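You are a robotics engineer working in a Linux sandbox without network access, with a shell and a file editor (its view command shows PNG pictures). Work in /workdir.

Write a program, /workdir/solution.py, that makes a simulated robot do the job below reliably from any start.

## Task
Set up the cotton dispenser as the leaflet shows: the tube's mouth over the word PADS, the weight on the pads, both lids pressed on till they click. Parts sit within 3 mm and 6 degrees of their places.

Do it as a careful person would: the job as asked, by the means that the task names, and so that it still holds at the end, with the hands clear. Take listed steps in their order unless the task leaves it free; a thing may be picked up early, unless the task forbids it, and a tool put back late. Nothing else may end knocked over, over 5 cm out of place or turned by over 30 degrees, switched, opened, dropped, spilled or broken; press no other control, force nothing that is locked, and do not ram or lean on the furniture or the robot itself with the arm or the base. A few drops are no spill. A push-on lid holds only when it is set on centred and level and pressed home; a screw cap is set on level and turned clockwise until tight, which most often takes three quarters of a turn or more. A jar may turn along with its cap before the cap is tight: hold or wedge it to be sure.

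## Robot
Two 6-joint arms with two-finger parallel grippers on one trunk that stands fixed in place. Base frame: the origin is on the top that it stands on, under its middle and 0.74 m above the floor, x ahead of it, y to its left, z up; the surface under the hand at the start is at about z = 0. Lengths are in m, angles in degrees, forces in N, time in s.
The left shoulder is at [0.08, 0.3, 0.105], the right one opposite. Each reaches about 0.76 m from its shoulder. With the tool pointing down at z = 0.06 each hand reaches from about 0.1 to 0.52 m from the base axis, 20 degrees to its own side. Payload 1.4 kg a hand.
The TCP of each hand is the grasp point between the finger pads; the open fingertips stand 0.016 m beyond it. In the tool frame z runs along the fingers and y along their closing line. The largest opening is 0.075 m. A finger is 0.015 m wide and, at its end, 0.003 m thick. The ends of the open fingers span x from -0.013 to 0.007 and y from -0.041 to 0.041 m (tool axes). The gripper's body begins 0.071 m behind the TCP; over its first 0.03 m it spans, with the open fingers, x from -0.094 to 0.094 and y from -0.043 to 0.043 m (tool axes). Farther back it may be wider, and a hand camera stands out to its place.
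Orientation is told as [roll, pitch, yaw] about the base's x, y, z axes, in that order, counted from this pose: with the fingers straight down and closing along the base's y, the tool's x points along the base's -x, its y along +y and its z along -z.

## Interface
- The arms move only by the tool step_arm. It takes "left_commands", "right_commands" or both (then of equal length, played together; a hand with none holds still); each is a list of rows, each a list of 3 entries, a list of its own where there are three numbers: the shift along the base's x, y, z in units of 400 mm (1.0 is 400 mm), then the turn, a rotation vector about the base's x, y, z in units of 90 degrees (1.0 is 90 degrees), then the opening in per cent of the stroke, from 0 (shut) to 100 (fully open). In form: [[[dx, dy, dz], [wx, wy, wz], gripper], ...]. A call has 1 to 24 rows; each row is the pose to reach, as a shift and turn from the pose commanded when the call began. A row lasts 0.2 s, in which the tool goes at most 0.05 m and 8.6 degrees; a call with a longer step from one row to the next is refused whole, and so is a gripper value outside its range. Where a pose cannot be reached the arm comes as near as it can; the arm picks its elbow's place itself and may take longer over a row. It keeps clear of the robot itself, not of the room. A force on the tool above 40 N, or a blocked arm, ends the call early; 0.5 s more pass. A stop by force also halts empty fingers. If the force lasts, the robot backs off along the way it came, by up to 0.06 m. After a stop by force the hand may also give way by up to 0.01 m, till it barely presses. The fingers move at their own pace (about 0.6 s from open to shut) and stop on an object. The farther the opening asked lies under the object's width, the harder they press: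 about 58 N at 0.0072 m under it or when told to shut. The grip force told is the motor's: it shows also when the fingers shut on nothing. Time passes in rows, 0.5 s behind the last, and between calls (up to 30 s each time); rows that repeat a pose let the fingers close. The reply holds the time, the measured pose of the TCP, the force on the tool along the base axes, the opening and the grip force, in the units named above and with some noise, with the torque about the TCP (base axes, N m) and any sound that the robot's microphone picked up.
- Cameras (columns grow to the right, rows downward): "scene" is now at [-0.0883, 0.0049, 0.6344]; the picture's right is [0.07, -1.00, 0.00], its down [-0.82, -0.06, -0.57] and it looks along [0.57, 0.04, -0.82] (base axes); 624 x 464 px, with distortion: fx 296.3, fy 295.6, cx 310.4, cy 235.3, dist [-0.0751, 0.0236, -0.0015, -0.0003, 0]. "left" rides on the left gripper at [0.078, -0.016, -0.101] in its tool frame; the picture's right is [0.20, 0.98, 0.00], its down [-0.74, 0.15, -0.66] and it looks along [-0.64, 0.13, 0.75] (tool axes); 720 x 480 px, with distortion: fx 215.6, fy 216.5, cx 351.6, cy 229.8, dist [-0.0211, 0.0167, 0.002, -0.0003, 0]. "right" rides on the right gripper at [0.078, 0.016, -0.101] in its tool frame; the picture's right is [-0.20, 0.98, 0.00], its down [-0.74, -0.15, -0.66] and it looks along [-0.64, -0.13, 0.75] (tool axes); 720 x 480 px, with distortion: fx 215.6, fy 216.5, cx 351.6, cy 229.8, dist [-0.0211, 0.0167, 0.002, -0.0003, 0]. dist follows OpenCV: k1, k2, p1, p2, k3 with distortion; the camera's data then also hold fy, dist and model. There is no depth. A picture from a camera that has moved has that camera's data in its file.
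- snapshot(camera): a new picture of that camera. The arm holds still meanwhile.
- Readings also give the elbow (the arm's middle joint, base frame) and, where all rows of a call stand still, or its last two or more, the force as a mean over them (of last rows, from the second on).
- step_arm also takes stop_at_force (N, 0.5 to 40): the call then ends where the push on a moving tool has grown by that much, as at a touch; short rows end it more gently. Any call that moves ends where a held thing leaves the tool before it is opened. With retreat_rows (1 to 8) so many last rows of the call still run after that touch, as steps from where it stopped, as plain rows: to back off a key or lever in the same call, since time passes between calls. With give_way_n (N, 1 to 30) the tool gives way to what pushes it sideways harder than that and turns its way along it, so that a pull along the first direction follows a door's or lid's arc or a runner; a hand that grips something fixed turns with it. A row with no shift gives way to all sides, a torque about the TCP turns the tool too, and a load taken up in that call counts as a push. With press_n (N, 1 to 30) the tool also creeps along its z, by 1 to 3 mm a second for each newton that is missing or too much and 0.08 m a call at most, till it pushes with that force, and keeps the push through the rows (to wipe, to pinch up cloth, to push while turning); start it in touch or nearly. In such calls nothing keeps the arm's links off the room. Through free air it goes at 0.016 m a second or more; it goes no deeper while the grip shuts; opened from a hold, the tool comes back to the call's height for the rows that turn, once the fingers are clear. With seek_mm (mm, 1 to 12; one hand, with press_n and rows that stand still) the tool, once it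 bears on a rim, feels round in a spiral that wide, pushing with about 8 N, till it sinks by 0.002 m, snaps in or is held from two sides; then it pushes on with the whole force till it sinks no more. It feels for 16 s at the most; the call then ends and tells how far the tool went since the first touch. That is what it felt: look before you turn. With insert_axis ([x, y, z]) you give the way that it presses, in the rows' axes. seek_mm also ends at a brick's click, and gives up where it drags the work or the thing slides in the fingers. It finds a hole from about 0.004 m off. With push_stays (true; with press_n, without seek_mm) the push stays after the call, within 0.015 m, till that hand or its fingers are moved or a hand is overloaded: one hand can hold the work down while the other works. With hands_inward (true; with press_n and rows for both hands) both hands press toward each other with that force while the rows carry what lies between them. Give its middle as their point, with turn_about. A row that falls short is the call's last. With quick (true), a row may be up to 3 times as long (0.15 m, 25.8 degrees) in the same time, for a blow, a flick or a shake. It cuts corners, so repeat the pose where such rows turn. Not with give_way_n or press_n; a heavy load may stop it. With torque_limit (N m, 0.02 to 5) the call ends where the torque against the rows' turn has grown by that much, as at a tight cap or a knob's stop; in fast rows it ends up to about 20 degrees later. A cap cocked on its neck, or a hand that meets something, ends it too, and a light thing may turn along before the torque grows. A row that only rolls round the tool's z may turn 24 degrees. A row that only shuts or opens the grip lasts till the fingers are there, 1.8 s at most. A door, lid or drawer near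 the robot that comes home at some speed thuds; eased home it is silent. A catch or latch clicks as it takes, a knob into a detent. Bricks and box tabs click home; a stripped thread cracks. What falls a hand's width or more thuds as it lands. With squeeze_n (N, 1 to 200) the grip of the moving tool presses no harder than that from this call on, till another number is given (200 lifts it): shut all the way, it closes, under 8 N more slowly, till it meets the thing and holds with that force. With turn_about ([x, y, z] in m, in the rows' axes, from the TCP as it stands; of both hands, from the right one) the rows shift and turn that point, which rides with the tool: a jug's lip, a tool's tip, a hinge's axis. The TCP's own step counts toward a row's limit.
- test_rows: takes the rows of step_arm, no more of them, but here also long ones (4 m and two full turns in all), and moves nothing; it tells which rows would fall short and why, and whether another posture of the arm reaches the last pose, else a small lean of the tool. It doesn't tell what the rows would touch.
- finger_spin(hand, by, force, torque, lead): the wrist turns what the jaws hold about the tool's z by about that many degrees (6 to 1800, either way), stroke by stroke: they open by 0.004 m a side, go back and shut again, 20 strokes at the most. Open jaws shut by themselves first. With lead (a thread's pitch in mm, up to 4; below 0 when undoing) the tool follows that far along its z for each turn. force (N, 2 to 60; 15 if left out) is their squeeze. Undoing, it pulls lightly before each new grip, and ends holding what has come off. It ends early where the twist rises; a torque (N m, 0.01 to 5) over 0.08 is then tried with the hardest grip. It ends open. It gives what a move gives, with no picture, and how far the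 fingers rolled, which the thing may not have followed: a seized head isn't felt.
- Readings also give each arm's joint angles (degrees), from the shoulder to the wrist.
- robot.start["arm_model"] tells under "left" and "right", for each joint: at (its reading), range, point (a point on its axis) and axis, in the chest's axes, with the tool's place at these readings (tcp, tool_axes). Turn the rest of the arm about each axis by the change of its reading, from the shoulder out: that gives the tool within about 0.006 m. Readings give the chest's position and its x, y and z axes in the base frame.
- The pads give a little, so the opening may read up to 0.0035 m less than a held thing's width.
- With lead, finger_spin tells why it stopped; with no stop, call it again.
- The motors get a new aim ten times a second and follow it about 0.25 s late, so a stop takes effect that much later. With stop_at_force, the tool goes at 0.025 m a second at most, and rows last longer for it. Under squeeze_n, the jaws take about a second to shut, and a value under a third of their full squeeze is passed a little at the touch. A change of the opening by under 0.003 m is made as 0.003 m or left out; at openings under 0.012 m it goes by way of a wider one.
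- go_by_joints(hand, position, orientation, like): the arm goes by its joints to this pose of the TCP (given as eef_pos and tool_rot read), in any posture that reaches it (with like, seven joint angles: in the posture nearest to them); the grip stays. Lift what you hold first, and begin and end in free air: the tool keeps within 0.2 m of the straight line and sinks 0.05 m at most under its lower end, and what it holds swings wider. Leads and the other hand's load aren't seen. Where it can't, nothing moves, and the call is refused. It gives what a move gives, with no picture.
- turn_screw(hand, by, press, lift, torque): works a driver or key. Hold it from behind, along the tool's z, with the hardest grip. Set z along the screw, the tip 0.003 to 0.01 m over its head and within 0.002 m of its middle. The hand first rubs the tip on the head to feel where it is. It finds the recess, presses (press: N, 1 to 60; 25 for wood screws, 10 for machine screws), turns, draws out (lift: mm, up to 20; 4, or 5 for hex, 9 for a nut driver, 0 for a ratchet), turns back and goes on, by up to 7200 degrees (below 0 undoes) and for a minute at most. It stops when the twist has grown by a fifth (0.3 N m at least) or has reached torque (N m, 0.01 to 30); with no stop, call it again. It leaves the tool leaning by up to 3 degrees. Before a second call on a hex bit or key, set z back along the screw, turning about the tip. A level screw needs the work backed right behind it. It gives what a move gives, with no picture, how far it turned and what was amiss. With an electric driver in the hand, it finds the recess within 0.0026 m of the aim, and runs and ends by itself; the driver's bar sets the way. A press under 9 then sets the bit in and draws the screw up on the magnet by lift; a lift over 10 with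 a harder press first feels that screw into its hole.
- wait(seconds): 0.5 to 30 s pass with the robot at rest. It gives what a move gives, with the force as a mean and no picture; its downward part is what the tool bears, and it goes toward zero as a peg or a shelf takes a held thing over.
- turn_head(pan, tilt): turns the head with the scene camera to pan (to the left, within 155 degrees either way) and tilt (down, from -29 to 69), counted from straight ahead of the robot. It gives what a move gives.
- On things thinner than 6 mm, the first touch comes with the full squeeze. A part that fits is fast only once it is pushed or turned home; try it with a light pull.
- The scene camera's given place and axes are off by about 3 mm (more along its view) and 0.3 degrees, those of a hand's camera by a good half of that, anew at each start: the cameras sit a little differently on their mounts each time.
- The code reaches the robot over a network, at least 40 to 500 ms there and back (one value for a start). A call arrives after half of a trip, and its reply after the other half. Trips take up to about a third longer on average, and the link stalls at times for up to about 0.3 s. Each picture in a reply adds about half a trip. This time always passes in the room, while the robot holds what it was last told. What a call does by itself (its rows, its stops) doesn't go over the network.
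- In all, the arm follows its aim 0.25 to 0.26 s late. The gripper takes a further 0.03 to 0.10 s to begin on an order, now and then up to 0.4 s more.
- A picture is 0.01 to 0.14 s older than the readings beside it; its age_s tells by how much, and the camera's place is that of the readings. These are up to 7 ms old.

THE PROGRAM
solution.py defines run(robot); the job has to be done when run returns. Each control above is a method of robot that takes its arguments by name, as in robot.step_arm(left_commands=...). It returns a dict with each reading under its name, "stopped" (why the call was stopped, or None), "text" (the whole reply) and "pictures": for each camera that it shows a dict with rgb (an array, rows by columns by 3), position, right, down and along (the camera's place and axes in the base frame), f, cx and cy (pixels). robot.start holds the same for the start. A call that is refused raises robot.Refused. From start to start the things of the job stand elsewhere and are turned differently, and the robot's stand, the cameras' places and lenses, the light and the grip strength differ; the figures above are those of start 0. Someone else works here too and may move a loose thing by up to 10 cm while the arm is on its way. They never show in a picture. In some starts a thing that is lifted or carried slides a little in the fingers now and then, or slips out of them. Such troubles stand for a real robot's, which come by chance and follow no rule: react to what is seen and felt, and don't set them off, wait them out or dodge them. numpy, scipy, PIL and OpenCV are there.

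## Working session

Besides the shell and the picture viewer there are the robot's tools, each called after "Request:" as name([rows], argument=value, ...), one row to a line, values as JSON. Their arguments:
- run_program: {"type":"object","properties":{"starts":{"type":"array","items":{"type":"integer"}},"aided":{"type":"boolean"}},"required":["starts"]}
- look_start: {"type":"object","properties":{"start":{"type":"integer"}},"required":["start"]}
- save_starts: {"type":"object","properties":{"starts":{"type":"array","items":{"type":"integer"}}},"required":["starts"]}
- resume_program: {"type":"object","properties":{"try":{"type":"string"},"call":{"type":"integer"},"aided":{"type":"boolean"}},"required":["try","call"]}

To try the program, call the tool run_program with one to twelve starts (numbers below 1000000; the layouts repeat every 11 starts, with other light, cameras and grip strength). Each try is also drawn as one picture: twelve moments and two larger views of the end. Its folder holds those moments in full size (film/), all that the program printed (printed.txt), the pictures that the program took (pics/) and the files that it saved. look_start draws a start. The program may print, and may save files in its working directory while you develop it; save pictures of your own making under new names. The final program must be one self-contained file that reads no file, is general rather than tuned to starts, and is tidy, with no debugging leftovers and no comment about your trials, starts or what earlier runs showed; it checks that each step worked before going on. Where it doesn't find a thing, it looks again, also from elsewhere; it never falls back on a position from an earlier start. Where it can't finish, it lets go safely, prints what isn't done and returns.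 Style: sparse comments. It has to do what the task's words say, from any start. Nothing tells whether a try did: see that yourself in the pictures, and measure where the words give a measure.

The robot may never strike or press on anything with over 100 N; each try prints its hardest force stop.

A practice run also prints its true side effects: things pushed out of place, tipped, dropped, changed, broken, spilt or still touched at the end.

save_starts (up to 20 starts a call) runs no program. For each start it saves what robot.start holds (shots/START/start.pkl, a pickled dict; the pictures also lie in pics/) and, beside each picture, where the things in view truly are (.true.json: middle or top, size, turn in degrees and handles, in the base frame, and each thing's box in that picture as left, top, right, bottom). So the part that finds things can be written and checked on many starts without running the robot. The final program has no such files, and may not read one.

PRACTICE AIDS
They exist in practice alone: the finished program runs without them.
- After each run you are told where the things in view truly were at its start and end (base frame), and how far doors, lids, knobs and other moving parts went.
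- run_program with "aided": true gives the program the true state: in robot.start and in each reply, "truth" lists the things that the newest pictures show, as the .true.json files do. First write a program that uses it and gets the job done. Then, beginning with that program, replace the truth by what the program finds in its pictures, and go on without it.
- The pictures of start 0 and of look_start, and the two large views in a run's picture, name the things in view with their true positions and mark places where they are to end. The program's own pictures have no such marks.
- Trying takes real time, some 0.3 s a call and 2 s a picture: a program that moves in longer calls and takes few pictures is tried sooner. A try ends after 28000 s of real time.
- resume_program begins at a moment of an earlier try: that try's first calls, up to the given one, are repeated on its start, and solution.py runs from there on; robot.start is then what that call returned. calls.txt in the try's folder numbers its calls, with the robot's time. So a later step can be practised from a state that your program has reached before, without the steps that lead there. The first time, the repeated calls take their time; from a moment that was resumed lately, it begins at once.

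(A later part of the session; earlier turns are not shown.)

```bash
cd /workdir && cat src/a_*.py src/b_*.py src/c_*.py src/d_*.py
```

```text
"""Assembles the cotton dispenser: tube, pads, weight, round lid, jar, buds, square lid, toner.

Edge models of the parts are fitted to the pictures. One Kalman filter holds the parts' poses
together with the errors of arms and cameras, and every grasp and insertion is aimed by it.
Poses are 4x4 matrices in metres; a part's origin is the middle of its foot, its front is -y.
"""
from collections import namedtuple
from contextlib import suppress
from copy import copy
from itertools import combinations, product

import cv2
import numpy as np
from scipy.spatial.transform import Rotation

MM = 1e-3
DEG = np.pi / 180
UP = np.array([0.0, 0.0, 1.0])
DOWN = np.diag([-1.0, 1.0, -1.0])
SIDES = {'left': 1, 'right': -1}


class Trouble(Exception):
    """A step did not go as it should."""


# ---------------------------------------------------------------- geometry

def rot(v):
    return cv2.Rodrigues(np.asarray(v, float))[0]


def spin(axis, angle):
    R = np.zeros(np.shape(angle) + (3, 3))
    i, j = (axis + 1) % 3, (axis + 2) % 3
    R[..., axis, axis] = 1
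    R[..., i, i] = R[..., j, j] = np.cos(angle)
    R[..., j, i], R[..., i, j] = np.sin(angle), -np.sin(angle)
    return R


def rotvec(R):
    return Rotation.from_matrix(R).as_rotvec()


def frame(p=(0, 0, 0), R=np.eye(3)):
    T = np.zeros(np.broadcast_shapes(np.shape(p)[:-1], np.shape(R)[:-2]) + (4, 4))
    T[..., :3, :3], T[..., :3, 3], T[..., 3, 3] = R, p, 1
    return T


def upright(x, y, z=0.0, yaw=0.0):
    return frame((x, y, z), spin(2, yaw))


def twist(v):
    return frame(v[:3], rot(v[3:]))


def untwist(T):
    return np.r_[T[:3, 3], rotvec(T[:3, :3])]


def inv(T):
    return frame(-T[:3, :3].T @ T[:3, 3], T[:3, :3].T)


def adjoint(T):
    A = np.zeros((6, 6))
    A[:3, :3] = A[3:, 3:] = T[:3, :3]
    A[:3, 3:] = np.cross(T[:3, 3], T[:3, :3].T).T
    return A


def apply(T, P):
    return P @ np.swapaxes(T[..., :3, :3], -1, -2) + (T[:3, 3] if T.ndim == 2 else T[..., None, :3, 3])


def raised(T, dz):
    return frame(np.multiply.outer(dz, UP)) @ T


def sigmas(level, height, lean, yaw):
    """Standard deviations of a pose, from millimetres and degrees."""
    return np.array([level * MM, level * MM, height * MM, lean * DEG, lean * DEG, yaw * DEG])


def unit(v):
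    return v / np.maximum(np.linalg.norm(v, axis=-1, keepdims=True), 1e-12)


def wrap(a, period=2 * np.pi):
    return (a + period / 2) % period - period / 2


def yaw_of(T):
    return np.arctan2(T[1, 0] - T[0, 1], T[0, 0] + T[1, 1])


def lean_of(T):
    return np.arccos(np.clip(T[2, 2], -1, 1))


# ---------------------------------------------------------------- models of the parts

# Kinds of edge: steps to a brighter, bamboo, pink or teal inside; bright and teal lines; any step;
# and the edge of a top face, which is brighter than the wall under it.
BRIGHT, BAMBOO, PINK, TEAL, RIM, TRIM, STEP, TOP = range(8)
MIXES = np.float32([[0.33, 0.34, 0.33], [0.4, 0.5, -0.9], [0.6, -1.4, 0.8], [-0.7, 0.2, 0.5],
                    [0.33, 0.34, 0.33], [-1, 0.4, 0.3]])


class Shape:
    """Edges and opaque solids of a part, given in millimetres; skin is its outline's kind."""

    def __init__(self, spacing=4.0, skin=STEP):
        self.spacing, self.skin = spacing, skin
        self.rows = np.zeros((0, 12))
        self.barrels = []
        self.solids = []

    @staticmethod
    def _rows(P, along, out, kind, width, weight):
        one = np.ones((len(P), 1))
        return np.hstack([P * MM, along * one * MM, out * one, one * [kind, width * MM, weight]])

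    def _line(self, a, b, out, kind, width=0.0, weight=1.0):
        a, b = np.array(a, float), np.array(b, float)
        n = max(1, round(np.linalg.norm(b - a) / self.spacing))
        P = a + np.outer((np.arange(n) + 0.5) / n, b - a)
        return self._rows(P, (b - a) / n, unit(np.array(out, float)), kind, width, weight)

    def line(self, a, b, out, kind=STEP, width=0.0, weight=1.0):
        self.rows = np.vstack([self.rows, self._line(a, b, out, kind, width, weight)])
        return self

    def ring(self, r, z, kind=STEP, width=0.0, weight=1.0, at=(0, 0), arc=180.0, sign=1, rise=0):
        n = max(6, round(2 * arc * DEG * r / self.spacing))
        a = ((np.arange(n) + 0.5) / n * 2 - 1) * arc * DEG
        out = np.c_[np.sin(a), -np.cos(a), 0 * a]
        along = np.cross(UP, out) * 2 * arc * DEG * r / n
        rows = self._rows(out * r + [*at, z], along, UP * rise if rise else out * sign, kind, width, weight)
        self.rows = np.vstack([self.rows, rows])
        return self

    def rect(self, hx, hy, z, kind=STEP, width=0.0, weight=1.0, at=(0, 0), cut=1.0, sign=1):
        c = np.array([*at, z])
        for s in (-1, 1):
            self.line(c + [cut - hx, s * hy, 0], c + [hx - cut, s * hy, 0], (0, s * sign, 0), kind, width, weight)
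            self.line(c + [s * hx, cut - hy, 0], c + [s * hx, hy - cut, 0], (s * sign, 0, 0), kind, width, weight)
        return self

    def window(self, r, arc, z0, z1, kind, width=0.0, weight=1.0):
        for s, z in ((1, z0), (-1, z1)):
            x, y = s * r * np.sin(arc * DEG), -r * np.cos(arc * DEG)
            self.line((x, y, z0 + 1), (x, y, z1 - 1), (s * y, -s * x, 0), kind, width, weight)
            self.ring(r, z, kind, width, weight, arc=arc - 2, rise=s)
        return self

    def barrel(self, r, z0, z1, kind=STEP, weight=1.0, square=False):
        self.barrels.append((r, z0, z1, kind, weight, square))
        return self

    def solid(self, hx, hy, z0, z1):
        """A box, or a cylinder of radius hx where hy is 0."""
        self.solids.append(np.array([hx, hy, z0, z1]) * MM)
        return self

    def cylinder(self, r, z0, z1, weight=1.0, foot=1.0):
        if foot:
            self.ring(r, z0, weight=weight * foot)
        return self.ring(r, z1, TOP, weight=weight).barrel(r, z0, z1, weight=weight).solid(r, 0, z0, z1)

    def on_table(self):
        """The same shape where it is sure to be brighter than its own shadow."""
        shape = copy(self)
        shape.skin = BRIGHT if self.skin == STEP else self.skin
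        return shape

    def edges(self, eye):
        """All edge samples, with the outlines of the upright walls as seen from eye."""
        rows = [self.rows]
        far, toward = np.hypot(*eye[:2]) / MM, np.arctan2(eye[1], eye[0])
        for r, z0, z1, kind, weight, square in self.barrels:
            if far < 1.5 * r:
                continue
            if square:
                C = r * np.array([[1, 1], [1, -1], [-1, 1], [-1, -1.0]])
                d = eye[:2] / MM - C
                a = wrap(np.arctan2(d[:, 1], d[:, 0]) - toward)
                ends = C[[a.argmin(), a.argmax()]]
            else:
                a = toward + np.array([-1, 1]) * np.arccos(r / far)
                ends = r * np.c_[np.cos(a), np.sin(a)]
            rows += [self._line((*e, z0), (*e, z1), (*e, 0), kind, 0, weight) for e in ends]
        return np.vstack(rows)

    def hides(self, eye, P, shrink=0.0, reach=1.0):
        """Which rays from eye through the points P meet a solid before reach."""
        d = P - eye
        d = np.where(np.abs(d) < 1e-9, 1e-9, d)
        hit = np.zeros(len(P), bool)
        for hx, hy, z0, z1 in self.solids:
            spans = [(np.array([[z0 + shrink], [z1 - shrink]]) - eye[2]) / d[:, 2]]
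            if hy:
                spans += [(np.array([[shrink - h], [h - shrink]]) - eye[i]) / d[:, i] for i, h in enumerate((hx, hy))]
            else:
                a, b = (d[:, :2] ** 2).sum(1), d[:, :2] @ eye[:2]
                root = np.sqrt(np.maximum(b * b - a * (eye[:2] @ eye[:2] - (hx - shrink) ** 2), 0))
                spans.append(np.array([-b - root, -b + root]) / a)
            spans = np.array(spans)
            hit |= np.maximum(spans.min(1).max(0), 0) < np.minimum(spans.max(1).min(0), reach)
        return hit


class Part:
    """What is known of a part beforehand, given in millimetres and degrees.

    body: solids for collision checks. period: the turn after which it looks the same, 0 if round.
    home, seat: the part that takes it, and its place there. entry: height of that part's opening.
    play: room to each side there. tip: height of the fingertips in a grasp. width: between the jaws. squeeze: in newtons.
    """

    def __init__(self, name, shape, body, period, home=None, seat=(0, 0, 0), entry=0,
                 play=0, tip=0, width=0, squeeze=0):
        self.name, self.shape, self.body, self.period = name, shape, np.array(body) * MM, period * DEG
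        self.home, self.seat, self.entry = home, frame(np.array(seat) * MM), entry * MM
        self.play, self.tip, self.width, self.squeeze = play * MM, tip * MM, width * MM, squeeze
        self.height, self.proof = self.body[:, 3].max(), 0.45 if shape.solids else 0.27
        self.radius = np.hypot(*self.body[:, :2].T).max()
        self.screen = shape if shape.solids else Shape().solid(*body[0])
        a = np.arange(8) * np.pi / 4
        around = np.c_[np.cos(a), np.sin(a)]
        self.hull = np.array([(*p, z) for hx, hy, z0, z1 in self.body for z in np.linspace(z0, z1, 3)
                              for p in (around.round() * [hx, hy] if hy else around * hx)])


def block_shape():
    shape = Shape(6).rect(102, 46, 28, TOP, cut=6).rect(102, 46, 0.4, cut=6, weight=0.3).solid(102, 46, 0, 28)
    shape.ring(27.8, 28, BRIGHT, at=(-61.5, -0.4), sign=-1).ring(19.8, 28, BRIGHT, at=(66.25, -0.4), sign=-1)
    shape.rect(24.9, 24.9, 28, BRIGHT, at=(6.4, -0.4), sign=-1)
    for z, out in ((6.1, -1), (22.3, 1)):
        shape.line((-92, -46.2, z), (92, -46.2, z), (0, 0, out), BRIGHT, weight=0.5)
    return shape


def lid_shape():
    return Shape(3, BAMBOO).cylinder(8.7, 15, 27.7, 0.4, 0.5)


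LEAFLETS = [Part('leaflet', Shape(10).rect(210, 148.5, 0, BRIGHT), [(212, 150, -40, 0)], 360) for _ in range(2)]
LEAFLET_STANCE = frame((0, 0, 0.138), spin(0, 58.7 * DEG))
BLOCK = Part('block', block_shape(), [(102, 46, 0, 28)], 360)
TUBE = Part('tube', Shape().ring(25.4, 118.2, RIM, 2.4).barrel(26.95, 6, 112, BRIGHT, 0.4)
            .ring(24.35, 18.1, BRIGHT, weight=0.4).window(26.95, 43.3, 18.7, 44.6, TRIM, 1.6, 1.3),
            [(27, 0, 0, 118)], 360, BLOCK, (-61.5, -0.4, 14), 28, play=0.8, tip=94, width=54, squeeze=30)
PADS = Part('pad stack', Shape().cylinder(22.4, 2.3, 65.3, foot=0.7),
            [(22.5, 0, 0, 66)], 0, TUBE, (0, 0, 18), 118, play=1.6, tip=50, width=45, squeeze=20)
WEIGHT = Part('weight', Shape(3).ring(22.45, 7.3).solid(22.45, 0, 7.05, 7.3).solid(5.5, 0, 7.3, 22)
              .ring(6.6, 23, TOP, weight=0.4).solid(6.6, 0, 22, 23),
              [(23, 0, 0, 8), (7, 0, 8, 23)], 0, TUBE, (0, 0, 84), 118, play=1.3, tip=11, width=13, squeeze=40)
ROUND_LID = Part('round lid', lid_shape().cylinder(26.8, 7.9, 15.2).cylinder(23.4, 3, 7.9, 0.4),
                 [(27, 0, 0, 15), (8, 0, 15, 28)], 0, TUBE, (0, 0, 110.7), 118, play=1.2, tip=16.5, width=16, squeeze=40)
JAR = Part('jar', Shape(5).rect(22.55, 22.55, 88, RIM, 1.8).barrel(23.25, 5, 84, BRIGHT, 0.5, True)
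           .rect(20.65, 20.65, 6.5, BRIGHT, weight=0.5),
           [(24, 24, 0, 88)], 90, BLOCK, (6.4, -0.4, 14), 28, play=0.9, tip=64, width=48, squeeze=30)
BUDS = Part('bud sheaf', Shape(3).ring(17.2, 22.5, PINK, rise=-1).ring(17.2, 51.7, PINK, rise=1)
            .barrel(17.2, 22.5, 51.7, PINK).solid(17.2, 0, 3, 70),
            [(18, 0, 0, 73)], 0, JAR, (0, 0, 6), 88, play=2.5, tip=52, width=35, squeeze=20)
SQUARE_LID = Part('square lid', lid_shape().rect(23.9, 23.9, 14.9, TOP).rect(23.9, 23.9, 8.2).solid(23.9, 23.9, 8.2, 14.9)
                  .rect(20.8, 20.8, 3, weight=0.4).solid(20.8, 20.8, 3, 8.2),
                  [(24, 24, 0, 15), (8, 0, 15, 28)], 90, JAR, (0, 0, 80.5), 88, play=1.2, tip=16.5, width=16, squeeze=40)
TONER = Part('toner', Shape().ring(18.6, 2.3, TEAL).barrel(18.6, 3, 74, TEAL).solid(18.6, 0, 2.3, 76)
             .cylinder(11.85, 86.8, 106).window(18.7, 68.6, 28, 62.5, TEAL),
             [(19, 0, 0, 84), (12, 0, 84, 106)], 360, BLOCK, (66.25, -0.4, 14), 28, play=0.8, tip=88, width=24, squeeze=40)
STEPS = (TUBE, PADS, WEIGHT, ROUND_LID, JAR, BUDS, SQUARE_LID, TONER)
LIDS = (ROUND_LID, SQUARE_LID)


# ---------------------------------------------------------------- fitting models to pictures

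Fit = namedtuple('Fit', 'pose info pull count quality strain')


class View:
    """One picture, and the fitting of edge models to it."""

    def __init__(self, name, picture):
        self.name = name
        rgb = np.asarray(picture['rgb'], np.float32)
        self.size = np.array(rgb.shape[1::-1])
        self.focal = np.array([picture['f'], picture.get('fy', picture['f'])])
        self.centre = np.array([picture['cx'], picture['cy']])
        self.dist = np.array(picture.get('dist', np.zeros(5)), float)
        axes = np.c_[picture['right'], picture['down'], picture['along']]
        self.told = frame(picture['position'], Rotation.from_matrix(axes).as_matrix())
        grey = rgb.mean(2) + 1
        lit = grey > np.percentile(grey, 35)
        self.level = float(np.median(grey[lit]))
        self.rgb = cv2.GaussianBlur(rgb / np.median(rgb[lit] / grey[lit, None], 0), (0, 0), 0.6)
        grey = self.rgb.mean(2)
        self.noise = max(0.5, 1.48 * float(np.median(np.abs(grey[:, 2:] - grey[:, :-2])[lit[:, 2:]])))
        self.covered = np.zeros(grey.shape, np.uint8)

    def project(self, P):
        z = np.maximum(P[..., 2], 1e-3)
        x, y = np.clip(P[..., 0] / z, -4, 4), np.clip(P[..., 1] / z, -4, 4)
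        k1, k2, p1, p2, k3 = self.dist
        r2 = x * x + y * y
        k = 1 + r2 * (k1 + r2 * (k2 + r2 * k3))
        u = x * k + 2 * p1 * x * y + p2 * (r2 + 2 * x * x)
        v = y * k + 2 * p2 * x * y + p1 * (r2 + 2 * y * y)
        return np.stack([u, v], -1) * self.focal + self.centre

    def sample(self, uv, image=None):
        image = self.rgb if image is None else image
        flat = uv.reshape(-1, 2).astype(np.float32)
        n = len(flat)
        grid = np.pad(flat, ((0, -n % 1024), (0, 0))).reshape(-1, 1024, 2)
        out = cv2.remap(image, grid, None, cv2.INTER_LINEAR, borderMode=cv2.BORDER_REPLICATE)
        return out.reshape((-1,) + image.shape[2:])[:n].reshape(uv.shape[:-1] + image.shape[2:])

    def shows(self, P, uv, masked=True):
        seen = (P[..., 2] > 0.015) & (uv > 4).all(-1) & (uv < self.size - 5).all(-1)
        return seen & (self.sample(uv, self.covered) == 0) if masked else seen

    def cover(self, P, margin=2):
        """Marks the hull of the points P (camera frame) as hidden."""
        if len(P) and P[:, 2].min() > 0.005:
            hull = cv2.convexHull(np.clip(self.project(P), -4000, 4000).round().astype(np.int32))
            cv2.fillConvexPoly(self.covered, hull, 255)
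            cv2.polylines(self.covered, [hull], True, 255, 2 * margin)

    def outline(self, shape, M, screens=(), masked=True, framed=True):
        """The edge samples of a shape at pose M (camera frame) that this picture can show."""
        eye = inv(M)[:3, 3]
        E = shape.edges(eye)
        P = apply(M, E[:, :3])
        seen = ~shape.hides(eye, E[:, :3], 0.1 * MM) & (self.shows(P, self.project(P), masked) | (not framed))
        for other, pose in screens:
            back = inv(pose)
            seen &= ~other.hides(back[:3, 3], apply(back, P), -0.7 * MM, 0.98)
        ray = E[:, :3] - eye
        across = np.cross(unit(ray), unit(E[:, 3:6]))
        seen &= np.linalg.norm(across, axis=1) > 0.2
        pixel = unit(across) * (P[:, 2] ** 2 / np.linalg.norm(P, axis=1) / self.focal[0])[:, None]
        inner, crowded = np.ones(len(E), bool), np.zeros(len(E), bool)
        for s in (-1, 1):  # an inner edge right beside the outline can't be told from it
            near, far = (shape.hides(eye, E[:, :3] + s * k * pixel, reach=9) for k in (0.5, 3.0))
            crowded |= near & ~far
            inner &= near
        E[~inner & (E[:, 9] >= STEP), 9] = shape.skin
        E[E[:, 9] == TOP, 9] = BRIGHT
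        return E[seen & ~(inner & crowded)]

    def trace(self, E, M):
        """Pixels, tangents, outward normals, line widths, and pixel motion per twist of the part."""
        R = M[:3, :3]
        P = apply(M, E[:, :3])
        uv = self.project(P)
        D = np.stack([self.project(P + 1e-5 * R[:, i]) - uv for i in range(3)], 2) / 1e-5
        along = np.einsum('nij,nj->ni', D, E[:, 3:6])
        normal = unit(along[:, ::-1] * [1, -1])
        out = np.einsum('ni,nij,nj->n', normal, D, E[:, 6:9])
        normal *= np.where(out < 0, -1, 1)[:, None]
        gain = np.linalg.norm(np.einsum('ni,nij->nj', normal, D), axis=1)
        width = E[:, 10] * np.where(E[:, 9] == RIM, np.abs(out), gain)
        return uv, along, normal, width, np.concatenate([D, np.cross(E[:, None, :3], D)], 2)

    def contrast(self, kind, at, normal, width, along=None, image=None, reach=1.0):
        """Edge strength, in units of noise, at pixels at[sample, trial]."""
        out = np.zeros(at.shape[:2], np.float32)
        for k in np.unique(kind).astype(int):
            i = kind == k
            n = normal[i] if normal.ndim == 3 else normal[i, None]
            taps = [0] if along is None else [t * along[i, None] for t in (-0.4, -0.2, 0, 0.2, 0.4)]

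            def colour(offset):
                return sum(self.sample(at[i] + offset * n + t, image) for t in taps) / len(taps)

            if k == STEP:
                d = colour(-reach) - colour(reach)
                grey = d @ MIXES[BRIGHT]
                out[i] = np.sqrt(np.maximum(2 * (d * d) @ MIXES[BRIGHT] - grey ** 2, 0))
            elif k < RIM:
                out[i] = (colour(-reach) - colour(reach)) @ MIXES[k]
            else:
                mix = MIXES[k]
                w = width[i].reshape(i.sum(), -1, 1)
                middle = (colour(w / 4) + colour(-w / 4)) @ mix / 2
                a, b = (middle - colour(s * (w / 2 + 1.3 * reach)) @ mix for s in (-1, 1))
                out[i] = (a * b > 0) * ((a + b) / 2 - 0.25 * np.sign(a) * np.abs(a - b))
        return out / self.noise

    def match(self, E, M, reach):
        """For each sample: offset to the likeliest edge along its normal, trust in it, Jacobian."""
        uv, along, normal, width, J = self.trace(E, M)
        d = np.arange(-reach - 0.5, reach + 0.6, 0.5)
        c = self.contrast(E[:, 9], uv[:, None] + d[:, None] * normal[:, None], normal, width, along).clip(0)
        mid = c[:, 1:-1]
        peak = (mid >= c[:, :-2]) & (mid > c[:, 2:])
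        merit = peak * mid / (mid + 8) * np.exp(-0.5 * (d[1:-1] / (0.7 * reach)) ** 2)
        i, k = np.arange(len(E)), merit.argmax(1) + 1
        a, b, e = c[i, k - 1], c[i, k], c[i, k + 1]
        offset = d[k] + 0.25 * np.clip((a - e) / np.minimum(a - 2 * b + e, -1e-6), -1, 1)
        trust = (merit.max(1) > 0) * b ** 3 / (b ** 3 + 2.2 ** 3)
        return offset, trust, np.einsum('ni,nij->nj', normal, J)

    def refine(self, shape, M0, prior, start, screens=(), masked=True, reaches=(4, 3, 2, 2)):
        """Pulls the pose onto the nearest edges. Gives a Fit, or None where too little shows."""
        stiff, M = np.linalg.inv(prior), start
        for reach in reaches:
            E = self.outline(shape, M, screens, masked)
            if len(E) < 12:
                return None
            offset, trust, J = self.match(E, M, reach)
            away, step = untwist(inv(M0) @ M), np.zeros(6)
            for scale in np.geomspace(reach * 0.7, max(0.45, reach * 0.2), 5):
                agree = trust / (1 + ((offset - J @ step) / scale / 1.5) ** 2) ** 2
                w = agree * E[:, 11] / 0.6 ** 2
                step = np.linalg.solve(J.T * w @ J + stiff, J.T @ (w * offset) - stiff @ away)
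            M = M @ twist(step)
        w *= min(1.0, 250 / max(w.sum(), 1e-6))
        away, info = untwist(inv(M0) @ M), J.T * w @ J
        return Fit(M, info, info @ away + J.T @ (w * (offset - J @ step)), len(E),
                   float(agree @ E[:, 11] / E[:, 11].sum()), float(away @ stiff @ away))

    def fit(self, shape, M, prior, screens=(), masked=True):
        """Best pose near M, where prior is the covariance of M's error as a twist of the part."""
        E = self.outline(shape, M, screens, masked)
        if len(E) < 12:
            return None
        E = E[::len(E) // 130 + 1]
        uv, _, normal, width, J = self.trace(E, M)
        shift = J.mean(0)
        spread = shift @ prior @ shift.T
        span = np.minimum(3.2 * np.sqrt(np.diag(spread)), 60)
        starts = [M]
        if span.max() > 3:
            pitch = max(1.0, span.max() / 25)
            grid = np.stack(np.meshgrid(*(np.arange(-s, s + pitch, pitch) for s in span)), -1).reshape(-1, 2)
            pull = grid @ np.linalg.inv(spread)
            cost = (pull * grid).sum(1)
            grid, steps, cost = grid[cost < 12], pull[cost < 12] @ shift @ prior, cost[cost < 12]
            at = uv[:, None] + np.einsum('nij,kj->nki', J, steps)
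            c = self.contrast(E[:, 9], at, normal, width, image=cv2.GaussianBlur(self.rgb, (0, 0), 1.1), reach=1.6)
            score = E[:, 11] @ (c / (np.abs(c) + 3)) / E[:, 11].sum() - 0.003 * cost
            for _ in range(3):
                if len(score) and score.max() > 0:
                    k = score.argmax()
                    starts.append(M @ twist(steps[k]))
                    score[np.linalg.norm(grid - grid[k], axis=1) < 4] = 0
        fits = [self.refine(shape, M, prior, s, screens, masked, (5, 4, 3) if span.max() > 12 else (3,)) for s in starts]
        fits = [self.refine(shape, M, prior, f.pose, screens, masked, (2,)) for f in fits if f]
        best = max(filter(None, fits), key=lambda f: f.quality - 0.003 * f.strain, default=None)
        return best and self.refine(shape, M, prior, best.pose, screens, masked, (3, 2, 2))

    def support(self, shape, M, par=0.0):
        """Summed edge strength along the outline; each sample scores from -1 to 1, less par."""
        E = self.outline(shape, M)
        if not len(E):
            return 0.0
        uv, along, normal, width, _ = self.trace(E, M)
        c = self.contrast(E[:, 9], uv[:, None], normal, width, along)[:, 0]
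        return E[:, 11] @ (c / (np.abs(c) + 2) - par)

    def scan(self, shape, camera, stances, area, keep=12):
        """The likeliest poses of a shape that rests, in one of the stances, within a table area."""
        back, tile, found = inv(camera), 0.16 * camera[2, 3], []
        extent = np.ptp(shape.rows[:, :3], axis=0).max()
        blurred = {}
        for x in np.arange(area[0][0] + tile / 2, area[1][0] + tile / 2, tile):
            for y in np.arange(area[0][1] + tile / 2, area[1][1] + tile / 2, tile):
                middle = apply(back, np.array([x, y, 0.03]))
                if middle[2] < 0.06 or (np.abs(self.project(middle) - self.centre) > 0.55 * self.size).any():
                    continue
                pixel = middle[2] / self.focal[0]
                blur = int(np.clip(extent / pixel / 45 + 0.5, 1, 3))
                if blur not in blurred:
                    blurred[blur] = cv2.GaussianBlur(self.rgb, (0, 0), 0.7 * blur)
                n = int(tile / (1.4 * blur * pixel)) + 1
                shifts = np.array([(i, j, 0) for i in range(n) for j in range(n)]) / n * tile - [tile / 2, tile / 2, 0]
                shifts = shifts[(shifts[:, :2] + [x, y] < area[1] + MM).all(1)]
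                for stance in stances:
                    T = frame((x, y, 0)) @ stance
                    E = self.outline(shape, back @ T, framed=False)
                    if len(E) < 12:
                        continue
                    E = E[::len(E) // 60 + 1]
                    _, _, normal, width, _ = self.trace(E, back @ T)
                    P = apply(back, apply(T, E[:, :3])[:, None] + shifts).astype(np.float32)
                    at = self.project(P)
                    c = self.contrast(E[:, 9], at, normal, width, image=blurred[blur], reach=blur)
                    w = E[:, 11:] * self.shows(P, at)
                    score = (w * c / (np.abs(c) + 2)).sum(0) / np.maximum(w.sum(0), 0.7 * E[:, 11].sum())
                    found.append((score.max(), frame(shifts[score.argmax()]) @ T))
        best = []
        for _, T in sorted(found, key=lambda f: -f[0]):
            if sum(np.linalg.norm(T[:3, 3] - B[:3, 3]) < 0.02 for B in best) < 2 and len(best) < keep:
                best.append(T)
        return best
```

```bash
cd /workdir && cat src/e_*.py src/f_*.py src/g_*.py
```

```text
# ---------------------------------------------------------------- kinematics

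# Joints: swing, shoulder, elbow, wrist pitch, wrist tilt, roll. With all at zero the upper arm
# stands upright, the forearm points ahead and the tool down.
LIMITS = np.array([[-148, -88, -70, -178, -88, -118], [148, 118, 85, -2, 88, 118]]) * DEG
AXES = (2, 1, 1, 1, 0, 2)
LINKS = np.array([[20, 0, 0], [0, 0, 264], [245, 0, 60], [0, 0, -73.9], [0, 0, 0], [-44, 0, -166.3]]) * MM
ROOTS = {hand: np.array([0.06, 0.3 * side, 0.105]) for hand, side in SIDES.items()}


def skeleton(hand, q):
    """Tool pose, joint positions and joint axes; q may be a stack of postures."""
    R, p = np.eye(3), ROOTS[hand] + 0 * q[..., :3]
    points, axes = [], []
    for i, axis in enumerate(AXES):
        R = R @ spin(axis, q[..., i])
        points.append(p)
        axes.append(R[..., axis])
        p = p + R @ LINKS[i]
    return frame(p, R @ DOWN), np.stack(points, -2), np.stack(axes, -2)


def forward(hand, q):
    return skeleton(hand, q)[0]


def inverse(hand, T):
    """Posture for a tool pose, or a stack of them; the elbow is past its limit where it is too far."""
    R = T[..., :3, :3] @ DOWN
    wrist = T[..., :3, 3] - R @ LINKS[5] - ROOTS[hand]
    swing = np.arctan2(wrist[..., 1], wrist[..., 0])
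    R = spin(2, -swing) @ R
    pitch = np.arctan2(R[..., 0, 2], R[..., 2, 2])
    x = np.hypot(wrist[..., 0], wrist[..., 1]) - LINKS[0, 0] - LINKS[3, 2] * np.sin(pitch)
    z = wrist[..., 2] - LINKS[3, 2] * np.cos(pitch)
    upper, fore, span = LINKS[1, 2], np.linalg.norm(LINKS[2]), np.hypot(x, z)
    bend = np.arccos(np.clip((span ** 2 - upper ** 2 - fore ** 2) / (2 * upper * fore), -1, 1))
    shoulder = np.arctan2(x, z) - np.arctan2(fore * np.sin(bend), upper + fore * np.cos(bend))
    elbow = bend - np.arctan2(*LINKS[2, ::2])
    return np.stack([swing, shoulder, elbow, pitch - shoulder - elbow,
                     -np.arcsin(np.clip(R[..., 1, 2], -1, 1)), np.arctan2(R[..., 1, 0], R[..., 1, 1])], -1)


def jacobian(hand, q, point):
    """Motion of a point of the tool, and the tool's turn, per turn of each joint."""
    T, points, axes = skeleton(hand, q)
    return np.c_[np.cross(axes, apply(T, point) - points), axes].T


def leeway(q):
    """Angle left to the nearest joint limit."""
    return np.minimum(q - LIMITS[0], LIMITS[1] - q).min(-1)


def pointing(yaw, tilt):
    """Tool axes with the jaws closing level and the fingers leaning toward yaw by tilt."""
    return spin(2, yaw) @ spin(1, -tilt) @ DOWN


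# ---------------------------------------------------------------- the robot's own shape

STROKE = 75 * MM
TIP = np.array([0, 0, 16 * MM])
FINGER_OUTLINE = np.array([[5.4, 24.4, -50.5], [5.4, 8, -11.3], [5, 3.5, 16], [5, 0.7, 16], [-5.5, 0.7, 16.3],
                           [-18.5, 0.7, 2.5], [-51, 2.8, -33.7]])
FINGER_ROOT = np.array([[6, 25, -70], [6, 0, -70], [-75, 0, -60], [-75, 25, -60]])


def fingers(points, width):
    """A finger's points (mm, y from its inner face) on both jaws."""
    return [(points + [0, width / MM / 2, 0]) * [1, side, 1] for side in (-1, 1)]


def finger_shape(width):
    shape = Shape(3)
    for side, P in zip((-1, 1), fingers(FINGER_OUTLINE, width)):
        for k in range(len(P) - 1):
            shape.line(P[k], P[k + 1], (0, side * np.sign(k - 2), -(k == 2)), BRIGHT)
    return shape


def gripper_hulls(width):
    """Convex pieces of the gripper as its own camera sees it."""
    pieces = fingers(FINGER_OUTLINE[1:6], width) + fingers(np.r_[FINGER_OUTLINE[[0, 1, 5]], FINGER_ROOT], width)
    return [P * MM for P in pieces + [np.array(list(product((6, -94), (-45, 45), (-60, -130))))]]


def balls(hand, q, width):
    """Centres (for a stack of postures) and radii of balls that fill the arm and the gripper."""
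    finger = np.array([[3, 2, 14], [-3, 2, 14], [3, 4, 2], [-15, 3, 2], [3, 6, -11], [-27, 5, -11], [3, 12, -25],
                       [-18, 12, -25], [-40, 10, -25], [3, 20, -42], [-26, 20, -42], [-55, 18, -42]])
    groups = [(np.vstack(fingers(finger, width)), 2),
              (np.vstack(fingers(np.array([[x, 14, -58] for x in (-6, -31, -56, -81)]), width)), 13),
              ([(x, y, -75) for x in (-9, -44, -79) for y in (-29, 0, 29)], 17),
              ([(-44, 0, z) for z in (-110, -145, -180)], 36),
              ([(84, -17 * SIDES[hand], -109), (30, -8 * SIDES[hand], -120)], 29)]
    T, joints, _ = skeleton(hand, q)
    links = [joints[:, [i]] * (1 - t) + joints[:, [i + 1]] * t for i in (2, 1) for t in np.linspace(1, 0.2, 5)]
    centres = np.concatenate([apply(T, np.vstack([P for P, _ in groups]) * MM)] + links, 1)
    return centres, np.array([r for P, r in groups for _ in P] + [45] * len(links)) * MM


def elbow_room(hand, q, width):
    """Distance left, for a stack of postures, till the robot holds the hand off its own body."""
    y, side = width / MM / 2, SIDES[hand]
    spots = np.array([(x, s * (y + out), z, r) for s in (-1, 1)
                      for x, out, z, r in ((-7, 10, -66, 13), (-60, 10, -66, 13), (0, 2, 14, 2))]
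                     + [(86, -21 * side, -127, 9), (61, -11 * side, -130, 6)]) * MM
    T, joints, _ = skeleton(hand, q)
    P = apply(T, spots[:, :3])
    foot, out, upper = P - ROOTS[hand] * [1, 1, 0], P - joints[:, [1]], unit(joints[:, [2]] - joints[:, [1]])
    offsets = [np.maximum(np.abs(foot) - [0, 0, 0.12], 0), np.maximum(np.abs(foot) - [0.007, 0.085, 0.043], 0),
               out - upper * (out * upper).sum(-1, keepdims=True).clip(0), P * [1, 1, 0]]
    gaps = np.linalg.norm(offsets, axis=-1) - np.reshape([0.065, 0.042, 0.053, 0.06], (4, 1, 1))
    return (gaps - spots[:, 3]).min((0, 2))


# ---------------------------------------------------------------- where everything is

class World:
    """Kalman filter over a tree of poses: the parts, the cameras, and the arms with their errors."""

    WANDER = sigmas(1.0, 1.0, 0.25, 0.25)

    def __init__(self):
        self.slot, self.parent, self.told, self.value = {}, {}, {}, {}
        self.posture, self.heading = {}, {}
        self.cov = np.zeros((0, 0))
        self.put('scene', np.eye(4), sigmas(3.5, 7, 0.35, 0.35))

    def add_arm(self, hand, q, mount):
        self.posture[hand], self.heading[hand], self.told[hand] = q, np.zeros(6), mount
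        self.put((hand, 'zero'), np.zeros(6), np.array([1.2, 1.2, 1.2, 2.2, 2.2, 2.2]) * DEG)
        self.put((hand, 'play'), np.array([-0.2, 0, 0, 0, -0.2, -0.1]) * DEG, np.full(6, 0.1 * DEG))
        self.put((hand, 'root'), frame(ROOTS[hand]), sigmas(7, 6, 0.7, 0.7))
        self.put((hand, 'tool'), np.eye(4), self.WANDER, (hand, 'root'))
        self.put(hand, np.eye(4), sigmas(1.8, 3.5, 0.2, 0.2), (hand, 'tool'))

    def put(self, key, value, sigma, parent=None):
        if key not in self.slot:
            self.slot[key] = slice(len(self.cov), len(self.cov) + 6)
            self.cov = np.pad(self.cov, (0, 6))
        i = self.slot[key]
        self.cov[i] = self.cov[:, i] = 0
        self.cov[i, i] = np.diag(sigma ** 2)
        self.parent[key], self.value[key] = parent, value

    def forget(self, part):
        self.value.pop(part, None)
        self.parent[part] = None

    def save(self):
        return dict(self.slot), dict(self.parent), dict(self.value), self.cov.copy()

    def restore(self, saved):
        self.slot, self.parent, self.value, self.cov = (item.copy() for item in saved)

    def parts(self):
        return [key for key in self.value if isinstance(key, Part)]

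    def offset(self, hand):
        return self.value[hand, 'zero'] + self.value[hand, 'play'] * self.heading[hand]

    def chain(self, key):
        """A pose in the base frame, and its twist per error of the state."""
        if key is None:
            return np.eye(4), np.zeros((6, len(self.cov)))
        T, J = self.chain(self.parent[key])
        if isinstance(key, tuple) and key[1] == 'tool':
            hand = key[0]
            tool, points, axes = skeleton(hand, self.posture[hand] + self.offset(hand))
            T = T @ frame(-ROOTS[hand])
            J[:, self.slot[hand, 'zero']] = adjoint(T) @ np.c_[np.cross(points, axes), axes].T
            J[:, self.slot[hand, 'play']] = J[:, self.slot[hand, 'zero']] * self.heading[hand]
            T = T @ tool
        T = T @ self.told.get(key, np.eye(4)) @ self.value[key]
        J[:, self.slot[key]] = adjoint(T)
        return T, J

    def pose(self, key):
        return self.chain(key)[0]

    def middle(self, part):
        return apply(self.pose(part), UP * part.height / 2)

    def relative(self, base, key):
        (A, Ja), (B, Jb) = self.chain(base), self.chain(key)
        return inv(A) @ B, adjoint(inv(B)) @ (Jb - Ja)

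    def stand(self, hand):
        return self.value[hand, 'root'] @ frame(-ROOTS[hand])

    def aim(self, hand, T):
        """The joint readings with which the tool truly is at T."""
        return inverse(hand, inv(self.stand(hand)) @ T @ inv(self.value[hand, 'tool'])) - self.offset(hand)

    def reach(self, hand, q):
        return self.stand(hand) @ forward(hand, q + self.offset(hand)) @ self.value[hand, 'tool']

    def move(self, hand, q, heading):
        """New joint readings; the error that the arm's model leaves over fades with the way gone."""
        key = hand, 'tool'
        keep, i = np.exp(-np.linalg.norm(q - self.posture[hand]) / (50 * DEG)), self.slot[key]
        self.value[key] = twist(keep * untwist(self.value[key]))
        self.cov[i] *= keep
        self.cov[:, i] *= keep
        self.cov[i, i] += np.diag(self.WANDER ** 2) * (1 - keep ** 2)
        self.posture[hand], self.heading[hand] = q, heading

    def jolt(self, key, sigma, height=0.0):
        """Covariance of a disturbance along the base's axes, about a point on the part's axis."""
        A = adjoint(frame(UP * height, self.pose(key)[:3, :3].T))
        return A * sigma ** 2 @ A.T

    def loosen(self, key, cov):
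        self.cov[self.slot[key], self.slot[key]] += cov

    def attach(self, key, parent):
        self.value[key], H = self.relative(parent, key)
        self.parent[key] = parent
        self.cov[self.slot[key]] = H @ self.cov
        self.cov[:, self.slot[key]] = self.cov @ H.T

    def update(self, H, info, pull, floor=0.0):
        gain = self.cov @ H.T @ np.linalg.inv(np.eye(len(H)) + info @ (H @ self.cov @ H.T + floor))
        step = gain @ pull
        self.cov -= gain @ info @ H @ self.cov
        self.cov = (self.cov + self.cov.T) / 2
        for key, value in self.value.items():
            d = step[self.slot[key]]
            self.value[key] = value + d if value.ndim == 1 else value @ twist(d)

    def assume(self, base, key, T, sigma):
        """Takes in that the pose of key on base is T, within sigma."""
        M, H = self.relative(base, key)
        self.update(H, np.diag(sigma ** -2), untwist(inv(M) @ T) / sigma ** 2)


# ---------------------------------------------------------------- driving an arm

class Arm:
    """Drives one arm through postures, with each joint's command led ahead by its friction."""

    STIFFNESS = np.array([80.0, 80, 80, 10, 10, 10])

    def __init__(self, robot, hand, world):
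        self.robot, self.hand, self.world, self.tool = robot, hand, world, (hand, 'tool')
        self.heading, self.drag, self.bias = np.zeros(6), np.zeros((2, 6)), np.zeros(3)
        self.read(robot.start)
        self.command, self.opening, self.heard = self.pose, self.width, ''
        world.add_arm(hand, self.q, inv(self.pose) @ View(hand, robot.start['pictures'][hand]).told)

    def read(self, reply):
        turn = Rotation.from_euler('xyz', reply[self.hand + '_tool_rot'], degrees=True).as_matrix()
        self.pose = frame(reply[self.hand + '_eef_pos'] + self.bias, turn @ DOWN)
        self.q = inverse(self.hand, self.pose)
        self.width, self.force = reply[self.hand + '_width'], np.array(reply[self.hand + '_force'])

    def sync(self, pose):
        """Takes over the pose that comes with a picture; the plain readings are a little off it."""
        self.bias += 0.7 * (pose - self.pose)[:3, 3]
        self.pose, self.q = pose, inverse(self.hand, pose)
        self.world.move(self.hand, self.q, self.heading)

    def load(self):
        return next((part for part in self.world.parts() if self.world.parent[part] == self.tool), None)

    def grips(self, part):
        return -4.5 * MM < self.width - part.width < 2.5 * MM

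    def heard_click(self):
        return 'snap' in self.heard or 'click' in self.heard

    def rows(self, poses):
        grip = float(np.clip(100 * self.opening / STROKE, 0, 100))
        return {self.hand + '_commands': [
            [((T - self.command)[:3, 3] / 0.4).tolist(),
             (rotvec(T[:3, :3] @ self.command[:3, :3].T) / (90 * DEG)).tolist(), grip] for T in poses]}

    def can_reach(self, postures):
        return 'fall short' not in self.robot.test_rows(**self.rows(forward(self.hand, postures)))['text']

    def play(self, poses, **options):
        try:
            reply = self.robot.step_arm(**self.rows(poses), **options)
        except self.robot.Refused as refusal:
            raise Trouble(f'the {self.hand} arm refused a move ({refusal})') from None
        self.read(reply)
        self.world.move(self.hand, self.q, self.heading)
        self.heard += reply['text']
        if reply['stopped']:
            self.command = self.pose
            raise Trouble(f"the {self.hand} arm was stopped ({reply['stopped']})")
        if 'out of reach' in reply['text']:
            self.reset()
            raise Trouble(f'the {self.hand} arm fell short')
        self.command = poses[-1]

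    def reset(self):
        """Rows count from the commanded pose, so it is set anew once it is no longer known."""
        for T in (self.pose, self.command):
            with suppress(self.robot.Refused):
                turn = Rotation.from_matrix(T[:3, :3] @ DOWN).as_euler('xyz', degrees=True)
                self.read(self.robot.go_by_joints(hand=self.hand, position=T[:3, 3].tolist(), orientation=turn.tolist()))
                self.command = T
                return self.world.move(self.hand, self.q, self.heading)

    def send(self, postures):
        poses = [self.command]
        for T in forward(self.hand, np.array(postures)):
            last, way = poses[-1], untwist(inv(poses[-1]) @ T)
            n = int(max(np.linalg.norm(way[:3]) / 0.048, np.linalg.norm(way[3:]) / (8.3 * DEG))) + 1
            poses += [last @ twist(way * (k + 1) / n) for k in range(n)]
        for i in range(1, len(poses), 24):
            self.play(poses[i:i + 24])

    def lead(self, q, way):
        """The command under which joints that come the given way (0: at rest) stop at q."""
        T, joints, _ = skeleton(self.hand, q * [0, 1, 1, 1, 1, 1])
        load = abs(np.dot([2.0, 2.3, 1.1], np.r_[joints[2:4, 0], T[0, 3]] - joints[1, 0]))
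        friction = np.array([0.45, 0.15 + load, 1.25, 1.2, 1.05, 0.9]) * DEG
        return q + way * friction + (self.drag[0] * (1 - way) + self.drag[1] * (1 + way)) / 2

    def learn(self, goal, way):
        if np.abs(goal - self.q).max() > 3.5 * DEG:
            raise Trouble(f'something holds the {self.hand} arm back')
        miss = np.clip(goal - self.q, -DEG, DEG)
        self.drag = np.clip(self.drag + 0.45 * miss * [way < 0, way > 0], -1.5 * DEG, 1.5 * DEG)

    def follow(self, path, pace=0.03, free=True):
        """Goes through the postures, easing in and out; pace is the longest row."""
        path = np.vstack([self.q, path])
        shift = np.linalg.norm(np.diff(forward(self.hand, path)[:, :3, 3], axis=0), axis=1)
        gone = np.r_[0, np.cumsum(np.maximum(shift, 0.25 * np.abs(np.diff(path, axis=0)).max(1)) + 1e-9)]
        n = int(gone[-1] / pace) + 3
        speed = np.minimum(np.minimum(np.arange(n), np.arange(n)[::-1]) + 1, 3)
        at = np.r_[0, np.cumsum(speed)] / speed.sum() * gone[-1]
        path = np.array([np.interp(at, gone, joint) for joint in path.T]).T
        ways = np.sign(np.diff(path, axis=0)) * (np.ptp(path, axis=0) > 0.25 * DEG)
        rows = [self.lead(q, way) for q, way in zip(path[1:], ways)]
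        self.heading = np.where(ways[-1], ways[-1], self.heading)
        self.send(rows + rows[-1:] * 2 + [self.lead(path[-1], 0)])
        if free:
            self.learn(path[-1], ways[-1] * (ways[-1] * (path[-1] - path[-6:][0]) > 0.7 * DEG))

    def stroke(self, goal, way):
        """Backs joints off and runs them up to the goal: from rest they would stick, then jump."""
        self.heading = np.where(way, way, self.heading)
        self.send([self.lead(goal - way * 0.8 * DEG, -way)] * 2 + [self.lead(goal, way)] * 3 + [self.lead(goal, 0)])
        self.learn(goal, way)

    def bow(self, angle, push=0.0):
        """Turns the shoulder alone, then bears down with push newtons; the other joints hold."""
        way = np.eye(6)[1] * np.sign(angle)
        brace = -push * jacobian(self.hand, self.q, TIP)[2] / self.STIFFNESS
        rows = [self.lead(self.q + way * abs(angle) * t, way) + brace * t for t in (0.3, 0.7, 1, 1, 1)]
        self.heading = np.where(way, way, self.heading)
        self.send(rows + [self.lead(self.q + way * abs(angle) / 2, 0)])

    def rest(self):
        self.send([self.lead(self.q, 0)] * 3)

    def grip(self, opening, squeeze=None):
        unchanged, self.opening = opening == self.opening, min(opening, STROKE)
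        for _ in range(0 if unchanged else 6):
            before = self.width
            self.play([self.command] * 2, **({'squeeze_n': squeeze} if squeeze else {}))
            if abs(self.width - before) < 0.4 * MM or abs(self.width - self.opening) < MM:
                break
```

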